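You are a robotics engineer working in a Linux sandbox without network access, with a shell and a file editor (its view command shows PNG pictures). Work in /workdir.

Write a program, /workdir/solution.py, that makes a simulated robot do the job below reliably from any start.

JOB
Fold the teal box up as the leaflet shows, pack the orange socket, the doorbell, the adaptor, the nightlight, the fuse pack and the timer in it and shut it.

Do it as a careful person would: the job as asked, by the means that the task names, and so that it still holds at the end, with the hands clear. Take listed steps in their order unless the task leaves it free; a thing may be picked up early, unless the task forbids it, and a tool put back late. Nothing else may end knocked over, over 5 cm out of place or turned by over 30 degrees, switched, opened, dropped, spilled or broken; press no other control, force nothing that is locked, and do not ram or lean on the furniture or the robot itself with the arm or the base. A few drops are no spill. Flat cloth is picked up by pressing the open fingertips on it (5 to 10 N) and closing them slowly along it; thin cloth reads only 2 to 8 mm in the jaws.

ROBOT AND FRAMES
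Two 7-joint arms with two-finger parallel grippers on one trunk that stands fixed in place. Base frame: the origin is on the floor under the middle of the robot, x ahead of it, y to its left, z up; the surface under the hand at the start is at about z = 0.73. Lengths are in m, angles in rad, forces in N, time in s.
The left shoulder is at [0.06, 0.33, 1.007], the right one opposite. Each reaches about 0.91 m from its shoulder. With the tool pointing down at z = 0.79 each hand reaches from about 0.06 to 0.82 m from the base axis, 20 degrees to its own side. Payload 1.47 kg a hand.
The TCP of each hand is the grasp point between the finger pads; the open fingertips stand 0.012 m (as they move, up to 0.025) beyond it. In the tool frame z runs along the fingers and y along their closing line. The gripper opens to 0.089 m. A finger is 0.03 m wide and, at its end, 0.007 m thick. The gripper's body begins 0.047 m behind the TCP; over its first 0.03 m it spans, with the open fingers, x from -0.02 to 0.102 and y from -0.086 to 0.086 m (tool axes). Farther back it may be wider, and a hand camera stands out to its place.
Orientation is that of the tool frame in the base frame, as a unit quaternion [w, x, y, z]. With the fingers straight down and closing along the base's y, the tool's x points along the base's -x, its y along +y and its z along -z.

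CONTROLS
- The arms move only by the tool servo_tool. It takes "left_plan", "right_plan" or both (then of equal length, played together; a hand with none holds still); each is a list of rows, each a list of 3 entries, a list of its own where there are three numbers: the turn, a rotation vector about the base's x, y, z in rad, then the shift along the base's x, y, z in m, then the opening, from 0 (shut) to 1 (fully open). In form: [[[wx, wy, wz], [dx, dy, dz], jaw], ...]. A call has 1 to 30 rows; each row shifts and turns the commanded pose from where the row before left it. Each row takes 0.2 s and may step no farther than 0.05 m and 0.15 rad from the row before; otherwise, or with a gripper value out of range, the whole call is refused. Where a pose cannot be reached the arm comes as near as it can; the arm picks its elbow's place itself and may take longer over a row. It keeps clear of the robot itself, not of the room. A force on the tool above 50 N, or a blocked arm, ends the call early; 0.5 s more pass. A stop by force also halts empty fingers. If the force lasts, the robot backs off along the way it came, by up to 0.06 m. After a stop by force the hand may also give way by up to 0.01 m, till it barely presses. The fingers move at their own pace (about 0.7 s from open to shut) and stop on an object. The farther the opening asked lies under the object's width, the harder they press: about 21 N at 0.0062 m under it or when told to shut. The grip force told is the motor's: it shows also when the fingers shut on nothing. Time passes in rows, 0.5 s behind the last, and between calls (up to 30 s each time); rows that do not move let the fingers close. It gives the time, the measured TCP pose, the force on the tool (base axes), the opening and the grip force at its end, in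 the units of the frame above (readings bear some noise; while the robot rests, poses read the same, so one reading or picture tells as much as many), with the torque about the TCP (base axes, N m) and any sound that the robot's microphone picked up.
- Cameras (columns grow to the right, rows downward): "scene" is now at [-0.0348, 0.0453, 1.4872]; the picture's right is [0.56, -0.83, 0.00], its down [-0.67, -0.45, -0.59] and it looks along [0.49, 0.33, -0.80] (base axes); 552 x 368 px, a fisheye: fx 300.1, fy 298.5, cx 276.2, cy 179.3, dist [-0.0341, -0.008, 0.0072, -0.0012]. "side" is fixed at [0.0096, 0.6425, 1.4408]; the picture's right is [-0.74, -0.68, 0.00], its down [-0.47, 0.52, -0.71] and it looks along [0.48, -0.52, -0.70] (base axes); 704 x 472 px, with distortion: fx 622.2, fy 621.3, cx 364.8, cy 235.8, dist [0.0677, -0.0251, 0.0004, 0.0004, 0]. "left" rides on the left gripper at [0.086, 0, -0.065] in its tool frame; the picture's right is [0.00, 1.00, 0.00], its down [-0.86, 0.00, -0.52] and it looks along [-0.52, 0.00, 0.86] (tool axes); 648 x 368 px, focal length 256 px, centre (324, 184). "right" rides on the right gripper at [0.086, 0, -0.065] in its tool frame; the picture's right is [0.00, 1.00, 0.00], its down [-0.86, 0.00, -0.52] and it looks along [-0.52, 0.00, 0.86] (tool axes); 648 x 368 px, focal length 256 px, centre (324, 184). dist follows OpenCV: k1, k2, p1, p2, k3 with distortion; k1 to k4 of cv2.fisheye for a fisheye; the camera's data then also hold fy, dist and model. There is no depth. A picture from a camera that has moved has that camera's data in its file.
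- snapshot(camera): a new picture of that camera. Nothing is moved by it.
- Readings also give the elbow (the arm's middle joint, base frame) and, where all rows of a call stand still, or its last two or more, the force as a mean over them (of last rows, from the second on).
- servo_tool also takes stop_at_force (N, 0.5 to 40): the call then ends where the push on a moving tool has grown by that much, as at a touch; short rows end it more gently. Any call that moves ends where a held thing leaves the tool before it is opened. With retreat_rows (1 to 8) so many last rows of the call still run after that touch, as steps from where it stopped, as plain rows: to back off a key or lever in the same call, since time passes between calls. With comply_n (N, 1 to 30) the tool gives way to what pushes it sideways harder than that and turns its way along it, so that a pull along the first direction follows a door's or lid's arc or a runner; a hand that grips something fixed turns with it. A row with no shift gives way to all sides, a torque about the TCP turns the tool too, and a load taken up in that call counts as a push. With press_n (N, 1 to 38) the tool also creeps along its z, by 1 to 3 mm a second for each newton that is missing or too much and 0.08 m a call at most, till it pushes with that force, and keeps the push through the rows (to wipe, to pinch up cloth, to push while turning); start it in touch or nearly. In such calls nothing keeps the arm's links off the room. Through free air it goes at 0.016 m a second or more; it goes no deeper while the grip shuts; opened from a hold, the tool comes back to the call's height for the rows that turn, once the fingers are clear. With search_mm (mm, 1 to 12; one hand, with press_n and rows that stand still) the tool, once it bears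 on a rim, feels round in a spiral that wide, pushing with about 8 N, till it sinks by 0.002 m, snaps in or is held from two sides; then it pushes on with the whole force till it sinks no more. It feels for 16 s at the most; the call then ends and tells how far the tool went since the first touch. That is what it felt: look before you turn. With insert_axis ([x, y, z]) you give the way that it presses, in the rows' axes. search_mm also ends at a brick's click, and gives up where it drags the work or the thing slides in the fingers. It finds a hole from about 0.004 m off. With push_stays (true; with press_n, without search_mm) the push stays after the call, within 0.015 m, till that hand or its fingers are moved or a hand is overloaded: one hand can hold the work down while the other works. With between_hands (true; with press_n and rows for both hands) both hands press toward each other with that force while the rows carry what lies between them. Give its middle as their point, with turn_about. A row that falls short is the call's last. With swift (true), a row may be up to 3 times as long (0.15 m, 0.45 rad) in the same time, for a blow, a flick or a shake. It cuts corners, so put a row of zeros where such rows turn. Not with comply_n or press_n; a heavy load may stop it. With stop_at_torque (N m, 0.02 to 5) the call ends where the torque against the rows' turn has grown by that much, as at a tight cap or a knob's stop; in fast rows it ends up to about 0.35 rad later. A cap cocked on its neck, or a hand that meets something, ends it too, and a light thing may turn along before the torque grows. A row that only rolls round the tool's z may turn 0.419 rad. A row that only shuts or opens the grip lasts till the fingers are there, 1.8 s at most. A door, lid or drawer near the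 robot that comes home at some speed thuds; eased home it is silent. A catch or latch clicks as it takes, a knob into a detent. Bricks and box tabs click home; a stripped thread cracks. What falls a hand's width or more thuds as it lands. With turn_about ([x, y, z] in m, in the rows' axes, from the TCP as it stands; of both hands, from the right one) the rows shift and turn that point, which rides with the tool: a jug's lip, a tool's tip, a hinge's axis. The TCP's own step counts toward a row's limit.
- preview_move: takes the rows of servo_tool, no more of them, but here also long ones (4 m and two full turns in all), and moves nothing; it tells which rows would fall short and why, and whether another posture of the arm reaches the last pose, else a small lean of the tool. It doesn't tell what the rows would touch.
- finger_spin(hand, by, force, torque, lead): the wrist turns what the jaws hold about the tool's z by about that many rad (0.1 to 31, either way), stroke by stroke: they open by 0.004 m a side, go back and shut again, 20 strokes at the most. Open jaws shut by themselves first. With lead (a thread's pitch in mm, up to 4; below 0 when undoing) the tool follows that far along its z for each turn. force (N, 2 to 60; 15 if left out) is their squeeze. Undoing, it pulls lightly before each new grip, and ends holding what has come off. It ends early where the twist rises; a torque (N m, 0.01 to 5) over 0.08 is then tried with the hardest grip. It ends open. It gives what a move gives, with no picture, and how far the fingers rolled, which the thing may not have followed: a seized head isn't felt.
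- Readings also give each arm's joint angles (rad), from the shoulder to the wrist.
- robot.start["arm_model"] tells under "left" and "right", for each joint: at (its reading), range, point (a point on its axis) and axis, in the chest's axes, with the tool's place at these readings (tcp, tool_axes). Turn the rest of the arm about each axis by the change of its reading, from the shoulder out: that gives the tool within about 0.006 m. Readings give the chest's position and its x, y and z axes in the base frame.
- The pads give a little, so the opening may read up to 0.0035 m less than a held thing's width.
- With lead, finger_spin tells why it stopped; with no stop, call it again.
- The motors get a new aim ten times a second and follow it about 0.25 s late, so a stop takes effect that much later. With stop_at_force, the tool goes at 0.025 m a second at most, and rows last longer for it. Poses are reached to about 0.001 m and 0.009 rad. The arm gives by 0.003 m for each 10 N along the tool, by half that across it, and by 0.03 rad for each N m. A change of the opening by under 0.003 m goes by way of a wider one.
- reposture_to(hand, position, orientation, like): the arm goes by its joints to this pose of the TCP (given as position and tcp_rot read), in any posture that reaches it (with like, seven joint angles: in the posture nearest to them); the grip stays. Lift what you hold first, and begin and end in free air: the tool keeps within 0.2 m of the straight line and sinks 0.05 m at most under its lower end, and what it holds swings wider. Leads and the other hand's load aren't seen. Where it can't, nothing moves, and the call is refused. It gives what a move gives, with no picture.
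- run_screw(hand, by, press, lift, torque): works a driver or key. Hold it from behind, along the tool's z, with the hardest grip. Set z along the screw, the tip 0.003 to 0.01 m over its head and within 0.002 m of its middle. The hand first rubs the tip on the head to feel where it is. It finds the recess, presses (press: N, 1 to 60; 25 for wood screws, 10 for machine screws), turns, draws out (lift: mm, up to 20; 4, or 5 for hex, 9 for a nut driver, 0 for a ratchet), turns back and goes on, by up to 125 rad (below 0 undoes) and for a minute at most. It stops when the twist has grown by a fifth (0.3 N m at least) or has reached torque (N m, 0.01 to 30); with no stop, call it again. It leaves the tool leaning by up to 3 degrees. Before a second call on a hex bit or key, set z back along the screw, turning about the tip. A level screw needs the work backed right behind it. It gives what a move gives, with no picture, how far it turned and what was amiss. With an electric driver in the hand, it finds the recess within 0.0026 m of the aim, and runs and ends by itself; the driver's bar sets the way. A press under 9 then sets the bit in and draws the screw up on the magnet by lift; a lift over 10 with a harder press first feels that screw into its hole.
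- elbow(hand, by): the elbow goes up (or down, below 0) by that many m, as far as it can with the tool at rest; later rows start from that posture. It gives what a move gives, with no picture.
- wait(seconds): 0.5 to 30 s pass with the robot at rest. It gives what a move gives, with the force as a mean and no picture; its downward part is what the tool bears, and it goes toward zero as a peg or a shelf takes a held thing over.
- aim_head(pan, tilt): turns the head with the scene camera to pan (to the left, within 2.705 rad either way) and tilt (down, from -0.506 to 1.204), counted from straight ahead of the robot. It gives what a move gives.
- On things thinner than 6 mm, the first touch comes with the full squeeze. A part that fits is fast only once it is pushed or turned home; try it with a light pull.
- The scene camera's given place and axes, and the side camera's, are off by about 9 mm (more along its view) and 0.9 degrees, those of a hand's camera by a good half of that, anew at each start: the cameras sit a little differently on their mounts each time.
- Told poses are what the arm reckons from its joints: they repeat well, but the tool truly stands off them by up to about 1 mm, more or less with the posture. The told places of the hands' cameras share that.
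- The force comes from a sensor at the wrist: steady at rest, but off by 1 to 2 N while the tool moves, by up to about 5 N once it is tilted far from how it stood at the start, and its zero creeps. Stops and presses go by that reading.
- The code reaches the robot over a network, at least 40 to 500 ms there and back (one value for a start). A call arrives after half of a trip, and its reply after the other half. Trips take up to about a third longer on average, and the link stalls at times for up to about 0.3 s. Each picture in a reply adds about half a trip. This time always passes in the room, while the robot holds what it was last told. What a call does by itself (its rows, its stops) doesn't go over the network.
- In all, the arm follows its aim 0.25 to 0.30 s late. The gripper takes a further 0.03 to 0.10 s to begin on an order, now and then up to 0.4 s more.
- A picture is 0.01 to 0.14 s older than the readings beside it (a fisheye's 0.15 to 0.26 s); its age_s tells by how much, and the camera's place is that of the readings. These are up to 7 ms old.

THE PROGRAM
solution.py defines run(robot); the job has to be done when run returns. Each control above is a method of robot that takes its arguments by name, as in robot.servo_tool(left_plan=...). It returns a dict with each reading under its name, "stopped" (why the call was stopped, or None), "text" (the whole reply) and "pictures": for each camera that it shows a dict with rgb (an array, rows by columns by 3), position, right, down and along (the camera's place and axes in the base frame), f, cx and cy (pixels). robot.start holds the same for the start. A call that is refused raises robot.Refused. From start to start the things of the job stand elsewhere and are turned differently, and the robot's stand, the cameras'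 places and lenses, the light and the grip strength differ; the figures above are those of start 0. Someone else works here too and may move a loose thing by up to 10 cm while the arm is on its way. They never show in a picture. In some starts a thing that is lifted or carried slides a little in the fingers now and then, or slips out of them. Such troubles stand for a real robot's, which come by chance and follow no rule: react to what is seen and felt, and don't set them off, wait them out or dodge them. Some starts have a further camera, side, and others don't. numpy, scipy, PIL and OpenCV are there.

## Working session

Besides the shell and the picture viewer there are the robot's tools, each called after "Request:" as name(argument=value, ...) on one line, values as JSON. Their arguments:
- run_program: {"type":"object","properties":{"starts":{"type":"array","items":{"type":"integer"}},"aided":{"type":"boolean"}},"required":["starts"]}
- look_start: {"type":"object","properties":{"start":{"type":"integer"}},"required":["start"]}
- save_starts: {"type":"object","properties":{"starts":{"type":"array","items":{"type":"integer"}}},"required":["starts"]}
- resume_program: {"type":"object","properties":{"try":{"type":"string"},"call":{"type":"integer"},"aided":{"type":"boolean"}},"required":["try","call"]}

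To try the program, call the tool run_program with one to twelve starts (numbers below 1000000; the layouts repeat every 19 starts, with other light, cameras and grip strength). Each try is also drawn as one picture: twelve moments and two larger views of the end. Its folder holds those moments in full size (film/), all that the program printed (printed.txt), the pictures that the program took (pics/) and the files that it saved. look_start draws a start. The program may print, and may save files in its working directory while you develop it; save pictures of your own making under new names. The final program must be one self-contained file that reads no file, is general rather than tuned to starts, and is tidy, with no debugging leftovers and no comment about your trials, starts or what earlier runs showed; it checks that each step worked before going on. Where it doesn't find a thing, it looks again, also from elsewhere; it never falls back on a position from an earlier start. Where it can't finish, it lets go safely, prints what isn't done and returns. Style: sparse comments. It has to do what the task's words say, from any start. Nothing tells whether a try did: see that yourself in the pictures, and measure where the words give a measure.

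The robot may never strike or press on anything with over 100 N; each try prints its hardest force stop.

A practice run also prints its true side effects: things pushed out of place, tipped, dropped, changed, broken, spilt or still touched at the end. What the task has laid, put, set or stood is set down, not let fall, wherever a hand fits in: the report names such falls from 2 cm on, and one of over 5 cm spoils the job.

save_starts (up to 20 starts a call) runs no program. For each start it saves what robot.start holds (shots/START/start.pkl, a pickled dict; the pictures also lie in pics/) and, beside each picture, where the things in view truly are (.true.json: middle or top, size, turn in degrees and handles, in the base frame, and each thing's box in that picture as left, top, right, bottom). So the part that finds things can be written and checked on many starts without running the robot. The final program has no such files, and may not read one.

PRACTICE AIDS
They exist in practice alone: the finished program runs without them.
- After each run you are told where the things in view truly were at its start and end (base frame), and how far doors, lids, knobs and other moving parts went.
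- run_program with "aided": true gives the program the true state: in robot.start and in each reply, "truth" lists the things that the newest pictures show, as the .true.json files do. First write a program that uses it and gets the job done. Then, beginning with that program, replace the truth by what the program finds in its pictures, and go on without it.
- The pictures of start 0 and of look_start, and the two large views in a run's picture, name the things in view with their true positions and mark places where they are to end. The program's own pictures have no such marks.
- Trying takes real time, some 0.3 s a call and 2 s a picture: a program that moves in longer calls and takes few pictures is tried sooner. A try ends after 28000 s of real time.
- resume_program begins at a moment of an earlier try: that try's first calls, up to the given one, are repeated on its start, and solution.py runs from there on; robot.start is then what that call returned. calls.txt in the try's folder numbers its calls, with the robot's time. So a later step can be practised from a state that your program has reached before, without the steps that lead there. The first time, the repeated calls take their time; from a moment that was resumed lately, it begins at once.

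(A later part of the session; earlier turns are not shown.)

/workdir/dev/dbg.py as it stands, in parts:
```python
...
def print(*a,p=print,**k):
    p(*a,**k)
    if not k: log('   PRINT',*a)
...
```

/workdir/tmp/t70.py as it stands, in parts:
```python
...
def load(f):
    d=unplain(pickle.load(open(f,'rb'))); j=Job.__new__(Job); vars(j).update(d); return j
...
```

View /workdir/tmp/ends078.png

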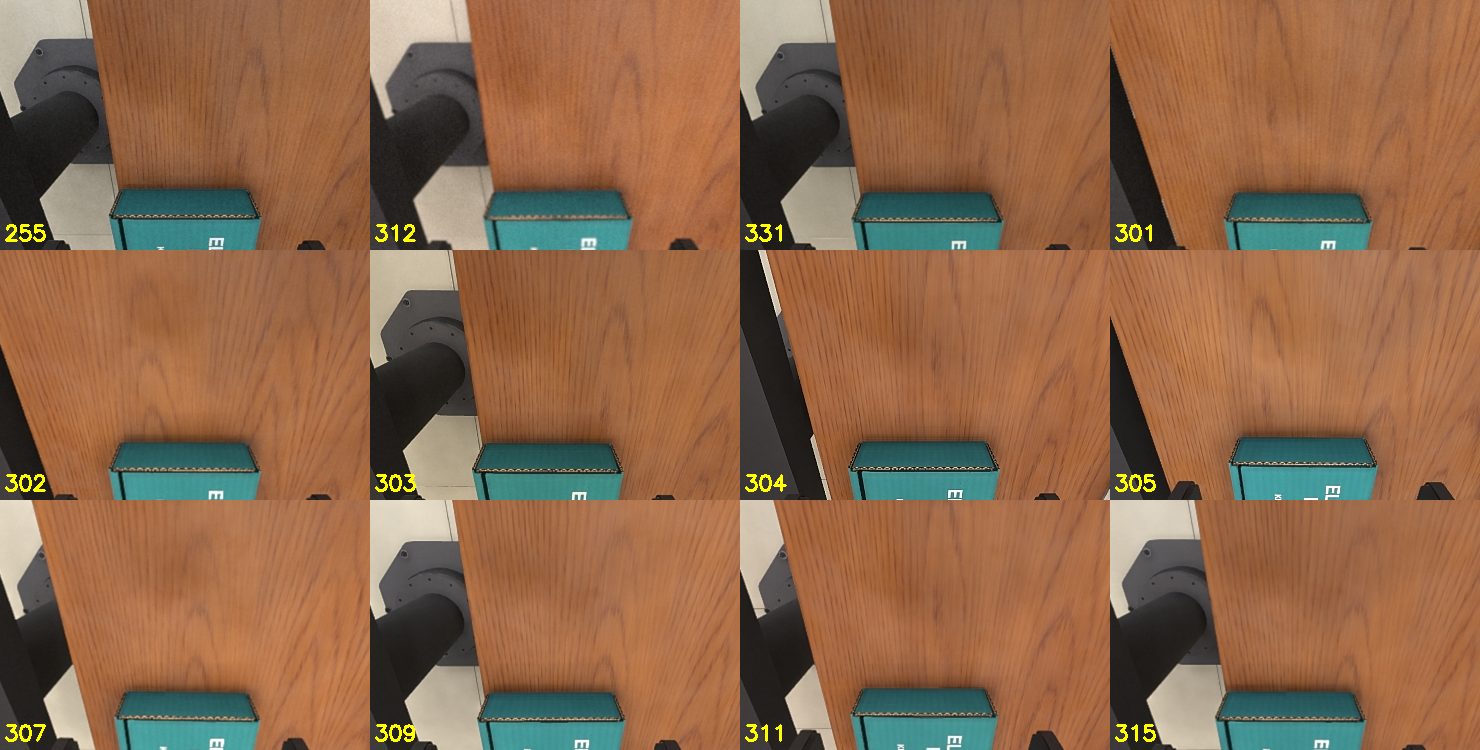

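View /workdir/tmp/trays078.png

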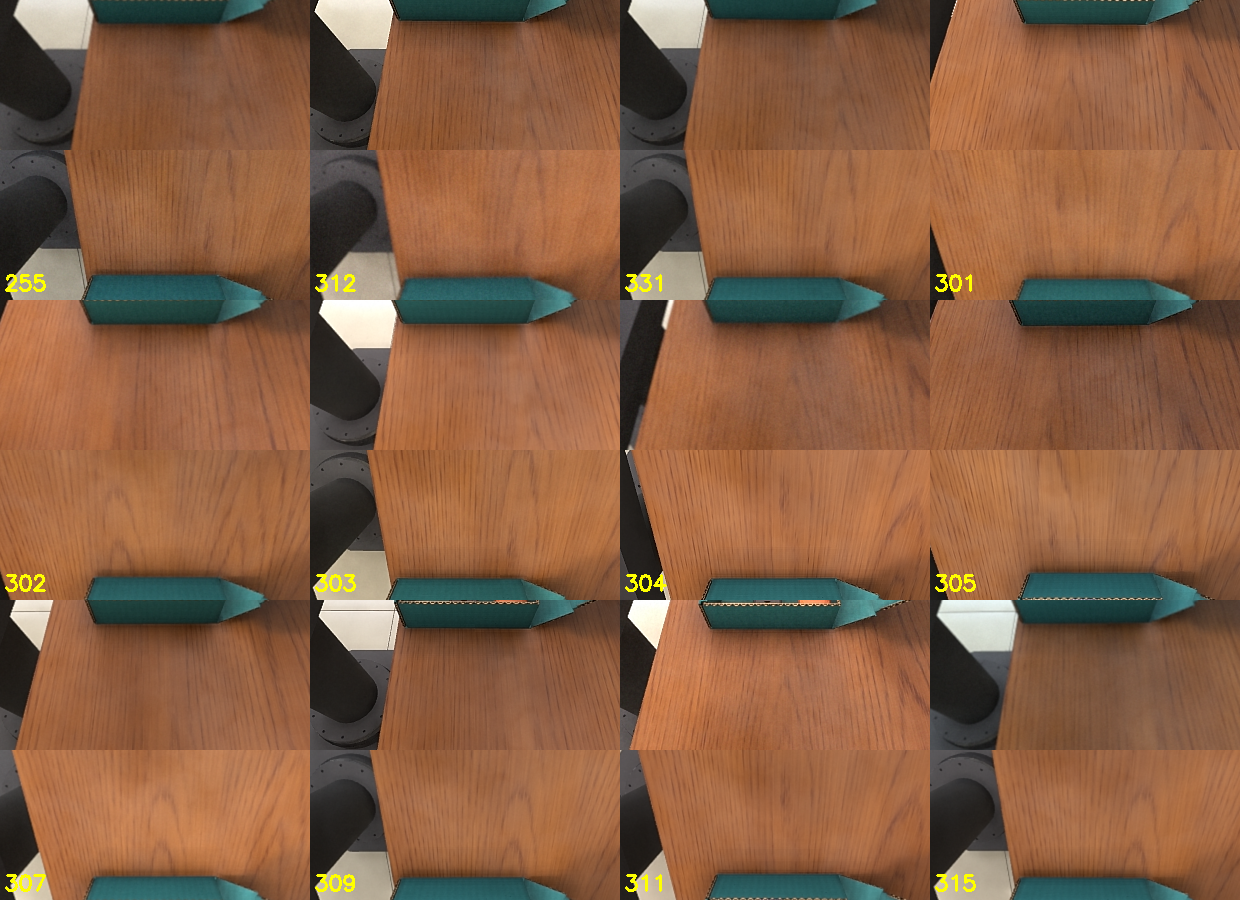

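```bash
cd /workdir; cat > tmp/chk2.py <<'E'
import glob,numpy as np,cv2
tiles=[]
key=lambda f:int(f.split('/')[-1].split('_')[0])
for s in (255,312,331,301,302,303,304,305,307,309,311,315):
    L=sorted(glob.glob(f'runs/078_start{s}/pics/*_left.png'),key=key)
    im=np.hstack([cv2.imread(f)[180:,210:450] for f in (L[-3],L[-1])]); cv2.putText(im,str(s),(4,20),0,.7,(0,255,255),2); tiles.append(im)
cv2.imwrite('tmp/trays078b.png',np.vstack([np.hstack(tiles[i:i+3]) for i in (0,3,6,9)]))
t=[]
for s,ns in ((331,(364,383,402,441)),(307,(144,170))):
    for n in ns:
        im=cv2.imread(f'runs/078_start{s}/pics/{n:03d}_left.png')[:,84:564].copy(); cv2.putText(im,f'{s}:{n}',(4,20),0,.7,(0,255,255),2); t.append(im)
cv2.imwrite('tmp/slips078.png',np.vstack([np.hstack(t[:3]),np.hstack(t[3:])]))
E
python3 tmp/chk2.py; sed -n '/^def pack_all/,/^def /p;/^def pack(/,/^def /p;/^def put_aside/,/^def /p' solution.py
```

```text
def put_aside(job, name, grip=None):
    """Sets the thing down on a free spot; a toppled one on the slant, so that it sinks onto a broad face."""
    grip = grip or take(job, name, False)
    if grip is None:
        return
    thing, height = job.things[name], (job.at['left'].p[2] - TABLE) * 1000
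    grip = grip._replace(tilt=0) if thing.flat else Grip(grip.az, 0, -45, 12)
    for attempt in range(3):
        goal = free_spot(job, name, grip)
        carry(job, name, raised(hand_at(thing, goal, grip), 35 if thing.flat else 55),
              height + (75 if job.in_tray(job.at['left'].p, 50) else 38))
        if set_down(job, name, grip, goal):
            return job.look_again(name)
        job.table.bare[np.linalg.norm(PLAN - goal.origin, axis=2) < 0.04] = 0
    raise Failed(f'the {name} could not be put aside')


def shove(job, name):
def pack(job, name, blocked):
    """Notes the thing as packed if it is then seen in its slot, and the slot as blocked if it doesn't go down."""
    thing, grip = THINGS[name], take(job, name, True)
    if grip is None:
        return make_room(job, name) if best_grip(job, name, False) or not job.in_tray(job.places[name].origin) else None
    if not job.things[name].flat:
        return put_aside(job, name, grip)
    place, yaw, push = choose_slot(job, name, grip, blocked)
    above = hand_at(thing, job.box.sub(place, turn(z=yaw)).sub((0, push, 68 - place[2])), grip)
    carry(job, name, above, 70 + (job.places[name].origin[2] - TABLE) * 1000)
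    job.measure({})
    slot, box = job.box.sub(place, turn(z=yaw)), job.box
    if not set_down(job, name, grip, slot.sub((0, push, 0))):
        blocked.append(place)
        job.put_back('left')
        return job.look_again(name)
    if push:
        push_home(job, name, slot, push)
    views = job.views_from(left=job.lifted('left', 150)._replace(gap=FULL_GAP))
    job.measure({}, views=views + [job.view('right')])
    slot = job.places[name] = slot.carried(box, job.box)
    if not job.spot(name, views, close=True):
        job.fallen.add(name)
        job.look_again(name)
    astray = thing.beside(slot, job.places[name].point(thing.shell)).max()
    if job.things[name].flat and astray < 6 and lets_lid_pass(job, name):
        job.packed.append(name)


def pack_all(job):
def pack_all(job):
    job.travel(right=job.box.pose((-270, 20, 200), aim(180), FULL_GAP))
    for name in SLOTS:
        blocked = []
        for attempt in range(10):
            if name in job.packed:
                break
            handle(job, partial(pack, blocked=blocked), name)
            may_stay = attempt > 4 and lets_lid_pass(job, name) or attempt == 9 and job.in_tray(job.places[name].origin)
            if may_stay and name not in job.packed:
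                job.packed.append(name)
        if name not in job.packed:
            raise Failed(f'the {name} could not be packed')


HAND = {1: 'left', -1: 'right'}
SIDES, WINGS = [('side', 1), ('side', -1)], [('wing', 1), ('wing', -1)]
EARS = [('ear', su, sv) for sv in (1, -1) for su in (1, -1)]


def facing(s, outward=0, lean=30):
```

View /workdir/tmp/trays078b.png

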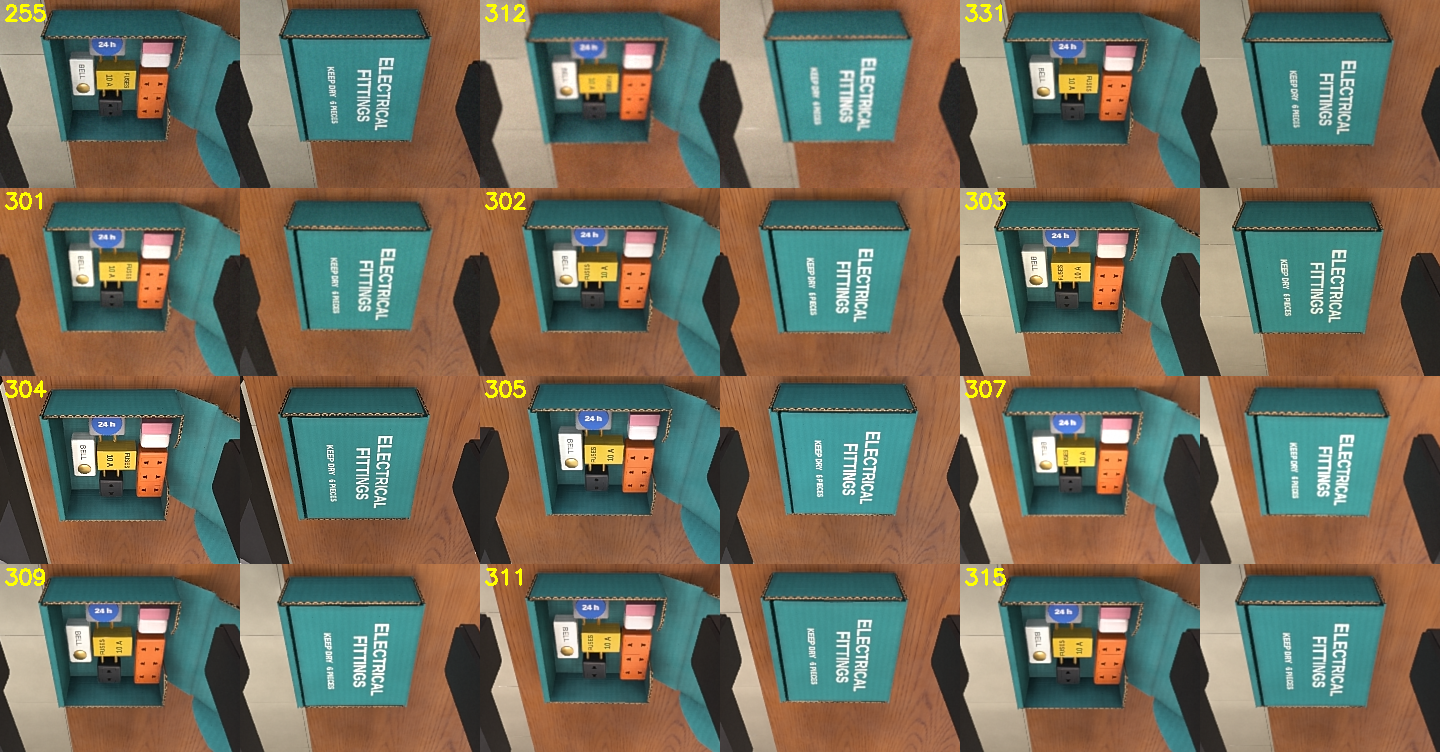

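View /workdir/tmp/slips078.png

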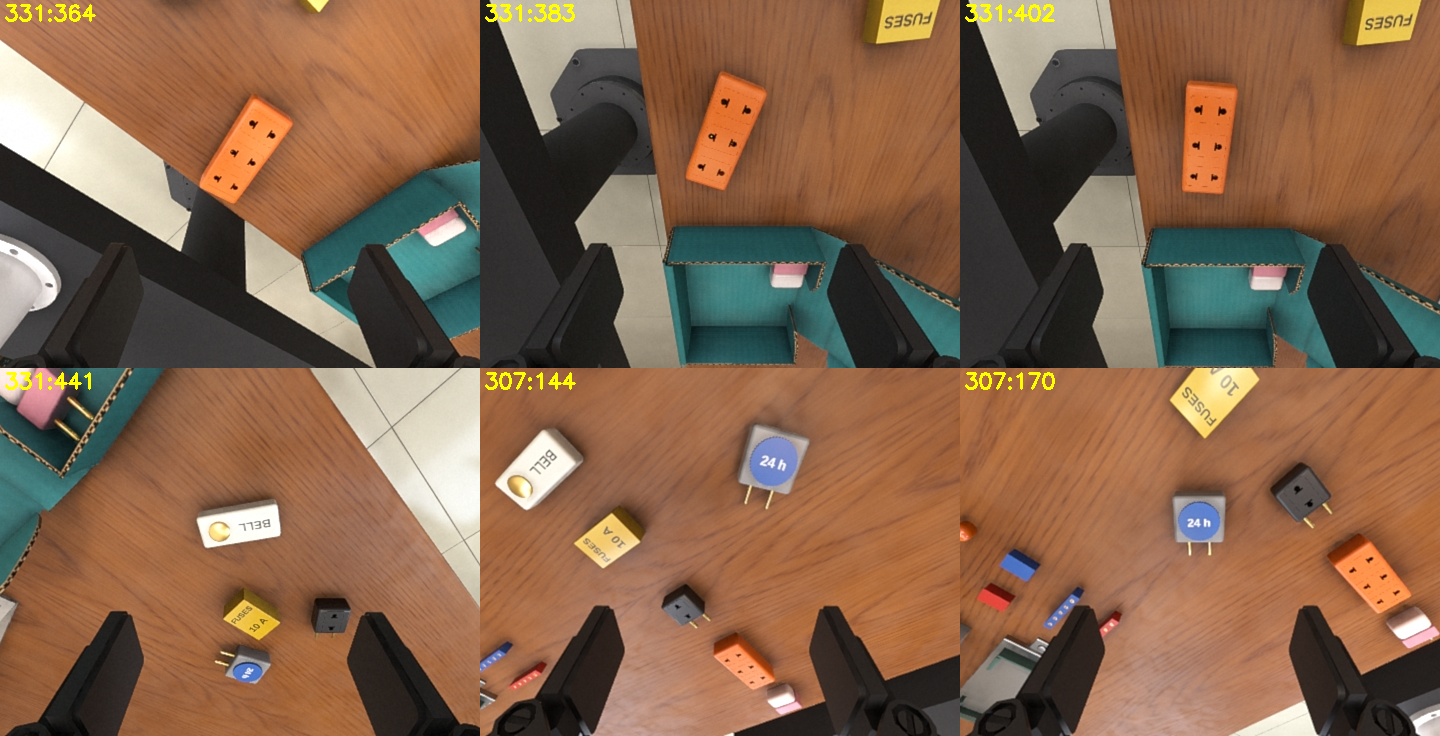

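```bash
cd /workdir; sed -n '/^def take(/,/^def /p' solution.py; python3 - <<'E'
import glob,json,numpy as np
for s,lo,hi in ((331,340,470),(307,125,185)):
    print(s)
    for f in sorted(glob.glob(f'runs/078_start{s}/pics/*_left.json')):
        n=int(f.split('/')[-1].split('_')[0])
        if lo<n<hi:
            j=json.load(open(f)); al=np.array(j['along']); dn=np.array(j['down']); x=-.86*dn-.52*al; z=-.52*dn+.86*al
            print(' ',n,np.round(np.array(j['position'])-.086*x+.065*z,3),round(np.degrees(np.arctan2(x[1],x[0]))))
E
cmp solution.py tmp/final078.py && echo final-in-place
```

```text
def take(job, name, to_pack):
    """Picks the thing up and gives the grip, or None if no such grip takes it from where it lies."""
    missed = []
    for attempt in range(6):
        grip = best_grip(job, name, to_pack, missed)
        if grip is None or attempt and grip.room < 0 and job.things[name].flat:
            return None
        if close_in(job, name, grip, 1 if attempt in (3, 5) else 2):
            if grasp(job, name, grip):
                return grip
            missed.append(grip)
            if not job.things[name].flat:
                job.look_again(name)


def carry(job, name, pose, height):
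331
  350 [0.395 0.045 0.879] 90
  355 [0.355 0.274 0.88 ] 0
  357 [0.355 0.276 0.803] 0
  364 [0.358 0.233 0.879] 43
  366 [0.359 0.232 0.878] -37
  369 [0.358 0.232 0.88 ] -117
  372 [0.355 0.23  0.881] 11
  374 [0.356 0.231 0.803] 11
  383 [0.36  0.186 0.879] 89
  385 [0.36  0.188 0.879] 10
  387 [0.36  0.187 0.879] -71
  391 [0.36  0.195 0.881] 69
  394 [0.359 0.197 0.802] 69
  402 [0.361 0.186 0.878] 90
  404 [0.362 0.186 0.879] 9
  407 [0.362 0.187 0.879] -71
  409 [0.364 0.192 0.881] -94
  411 [0.364 0.193 0.803] -95
  417 [ 0.402 -0.035  0.829] -90
  427 [ 0.394 -0.034  0.879] -91
  431 [0.596 0.275 0.873] -45
  433 [0.596 0.273 0.795] -46
  441 [0.402 0.203 0.879] -135
  443 [0.402 0.202 0.878] -55
  446 [0.401 0.203 0.879] 24
  449 [0.409 0.206 0.874] 55
  451 [0.41  0.206 0.796] 56
  459 [ 0.338 -0.004  0.826] 0
  467 [ 0.337 -0.004  0.879] 0
307
  131 [0.716 0.274 0.879] 0
  133 [ 0.61  -0.033  0.876] -7
  135 [ 0.627 -0.034  0.801] -8
  144 [0.597 0.181 0.879] -36
  146 [0.597 0.183 0.879] 44
  148 [0.597 0.182 0.88 ] 124
  153 [0.611 0.12  0.879] -50
  156 [0.611 0.118 0.802] -50
  170 [0.58  0.349 0.879] -45
  172 [0.581 0.349 0.879] 35
  174 [0.58  0.349 0.879] 115
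final-in-place
```

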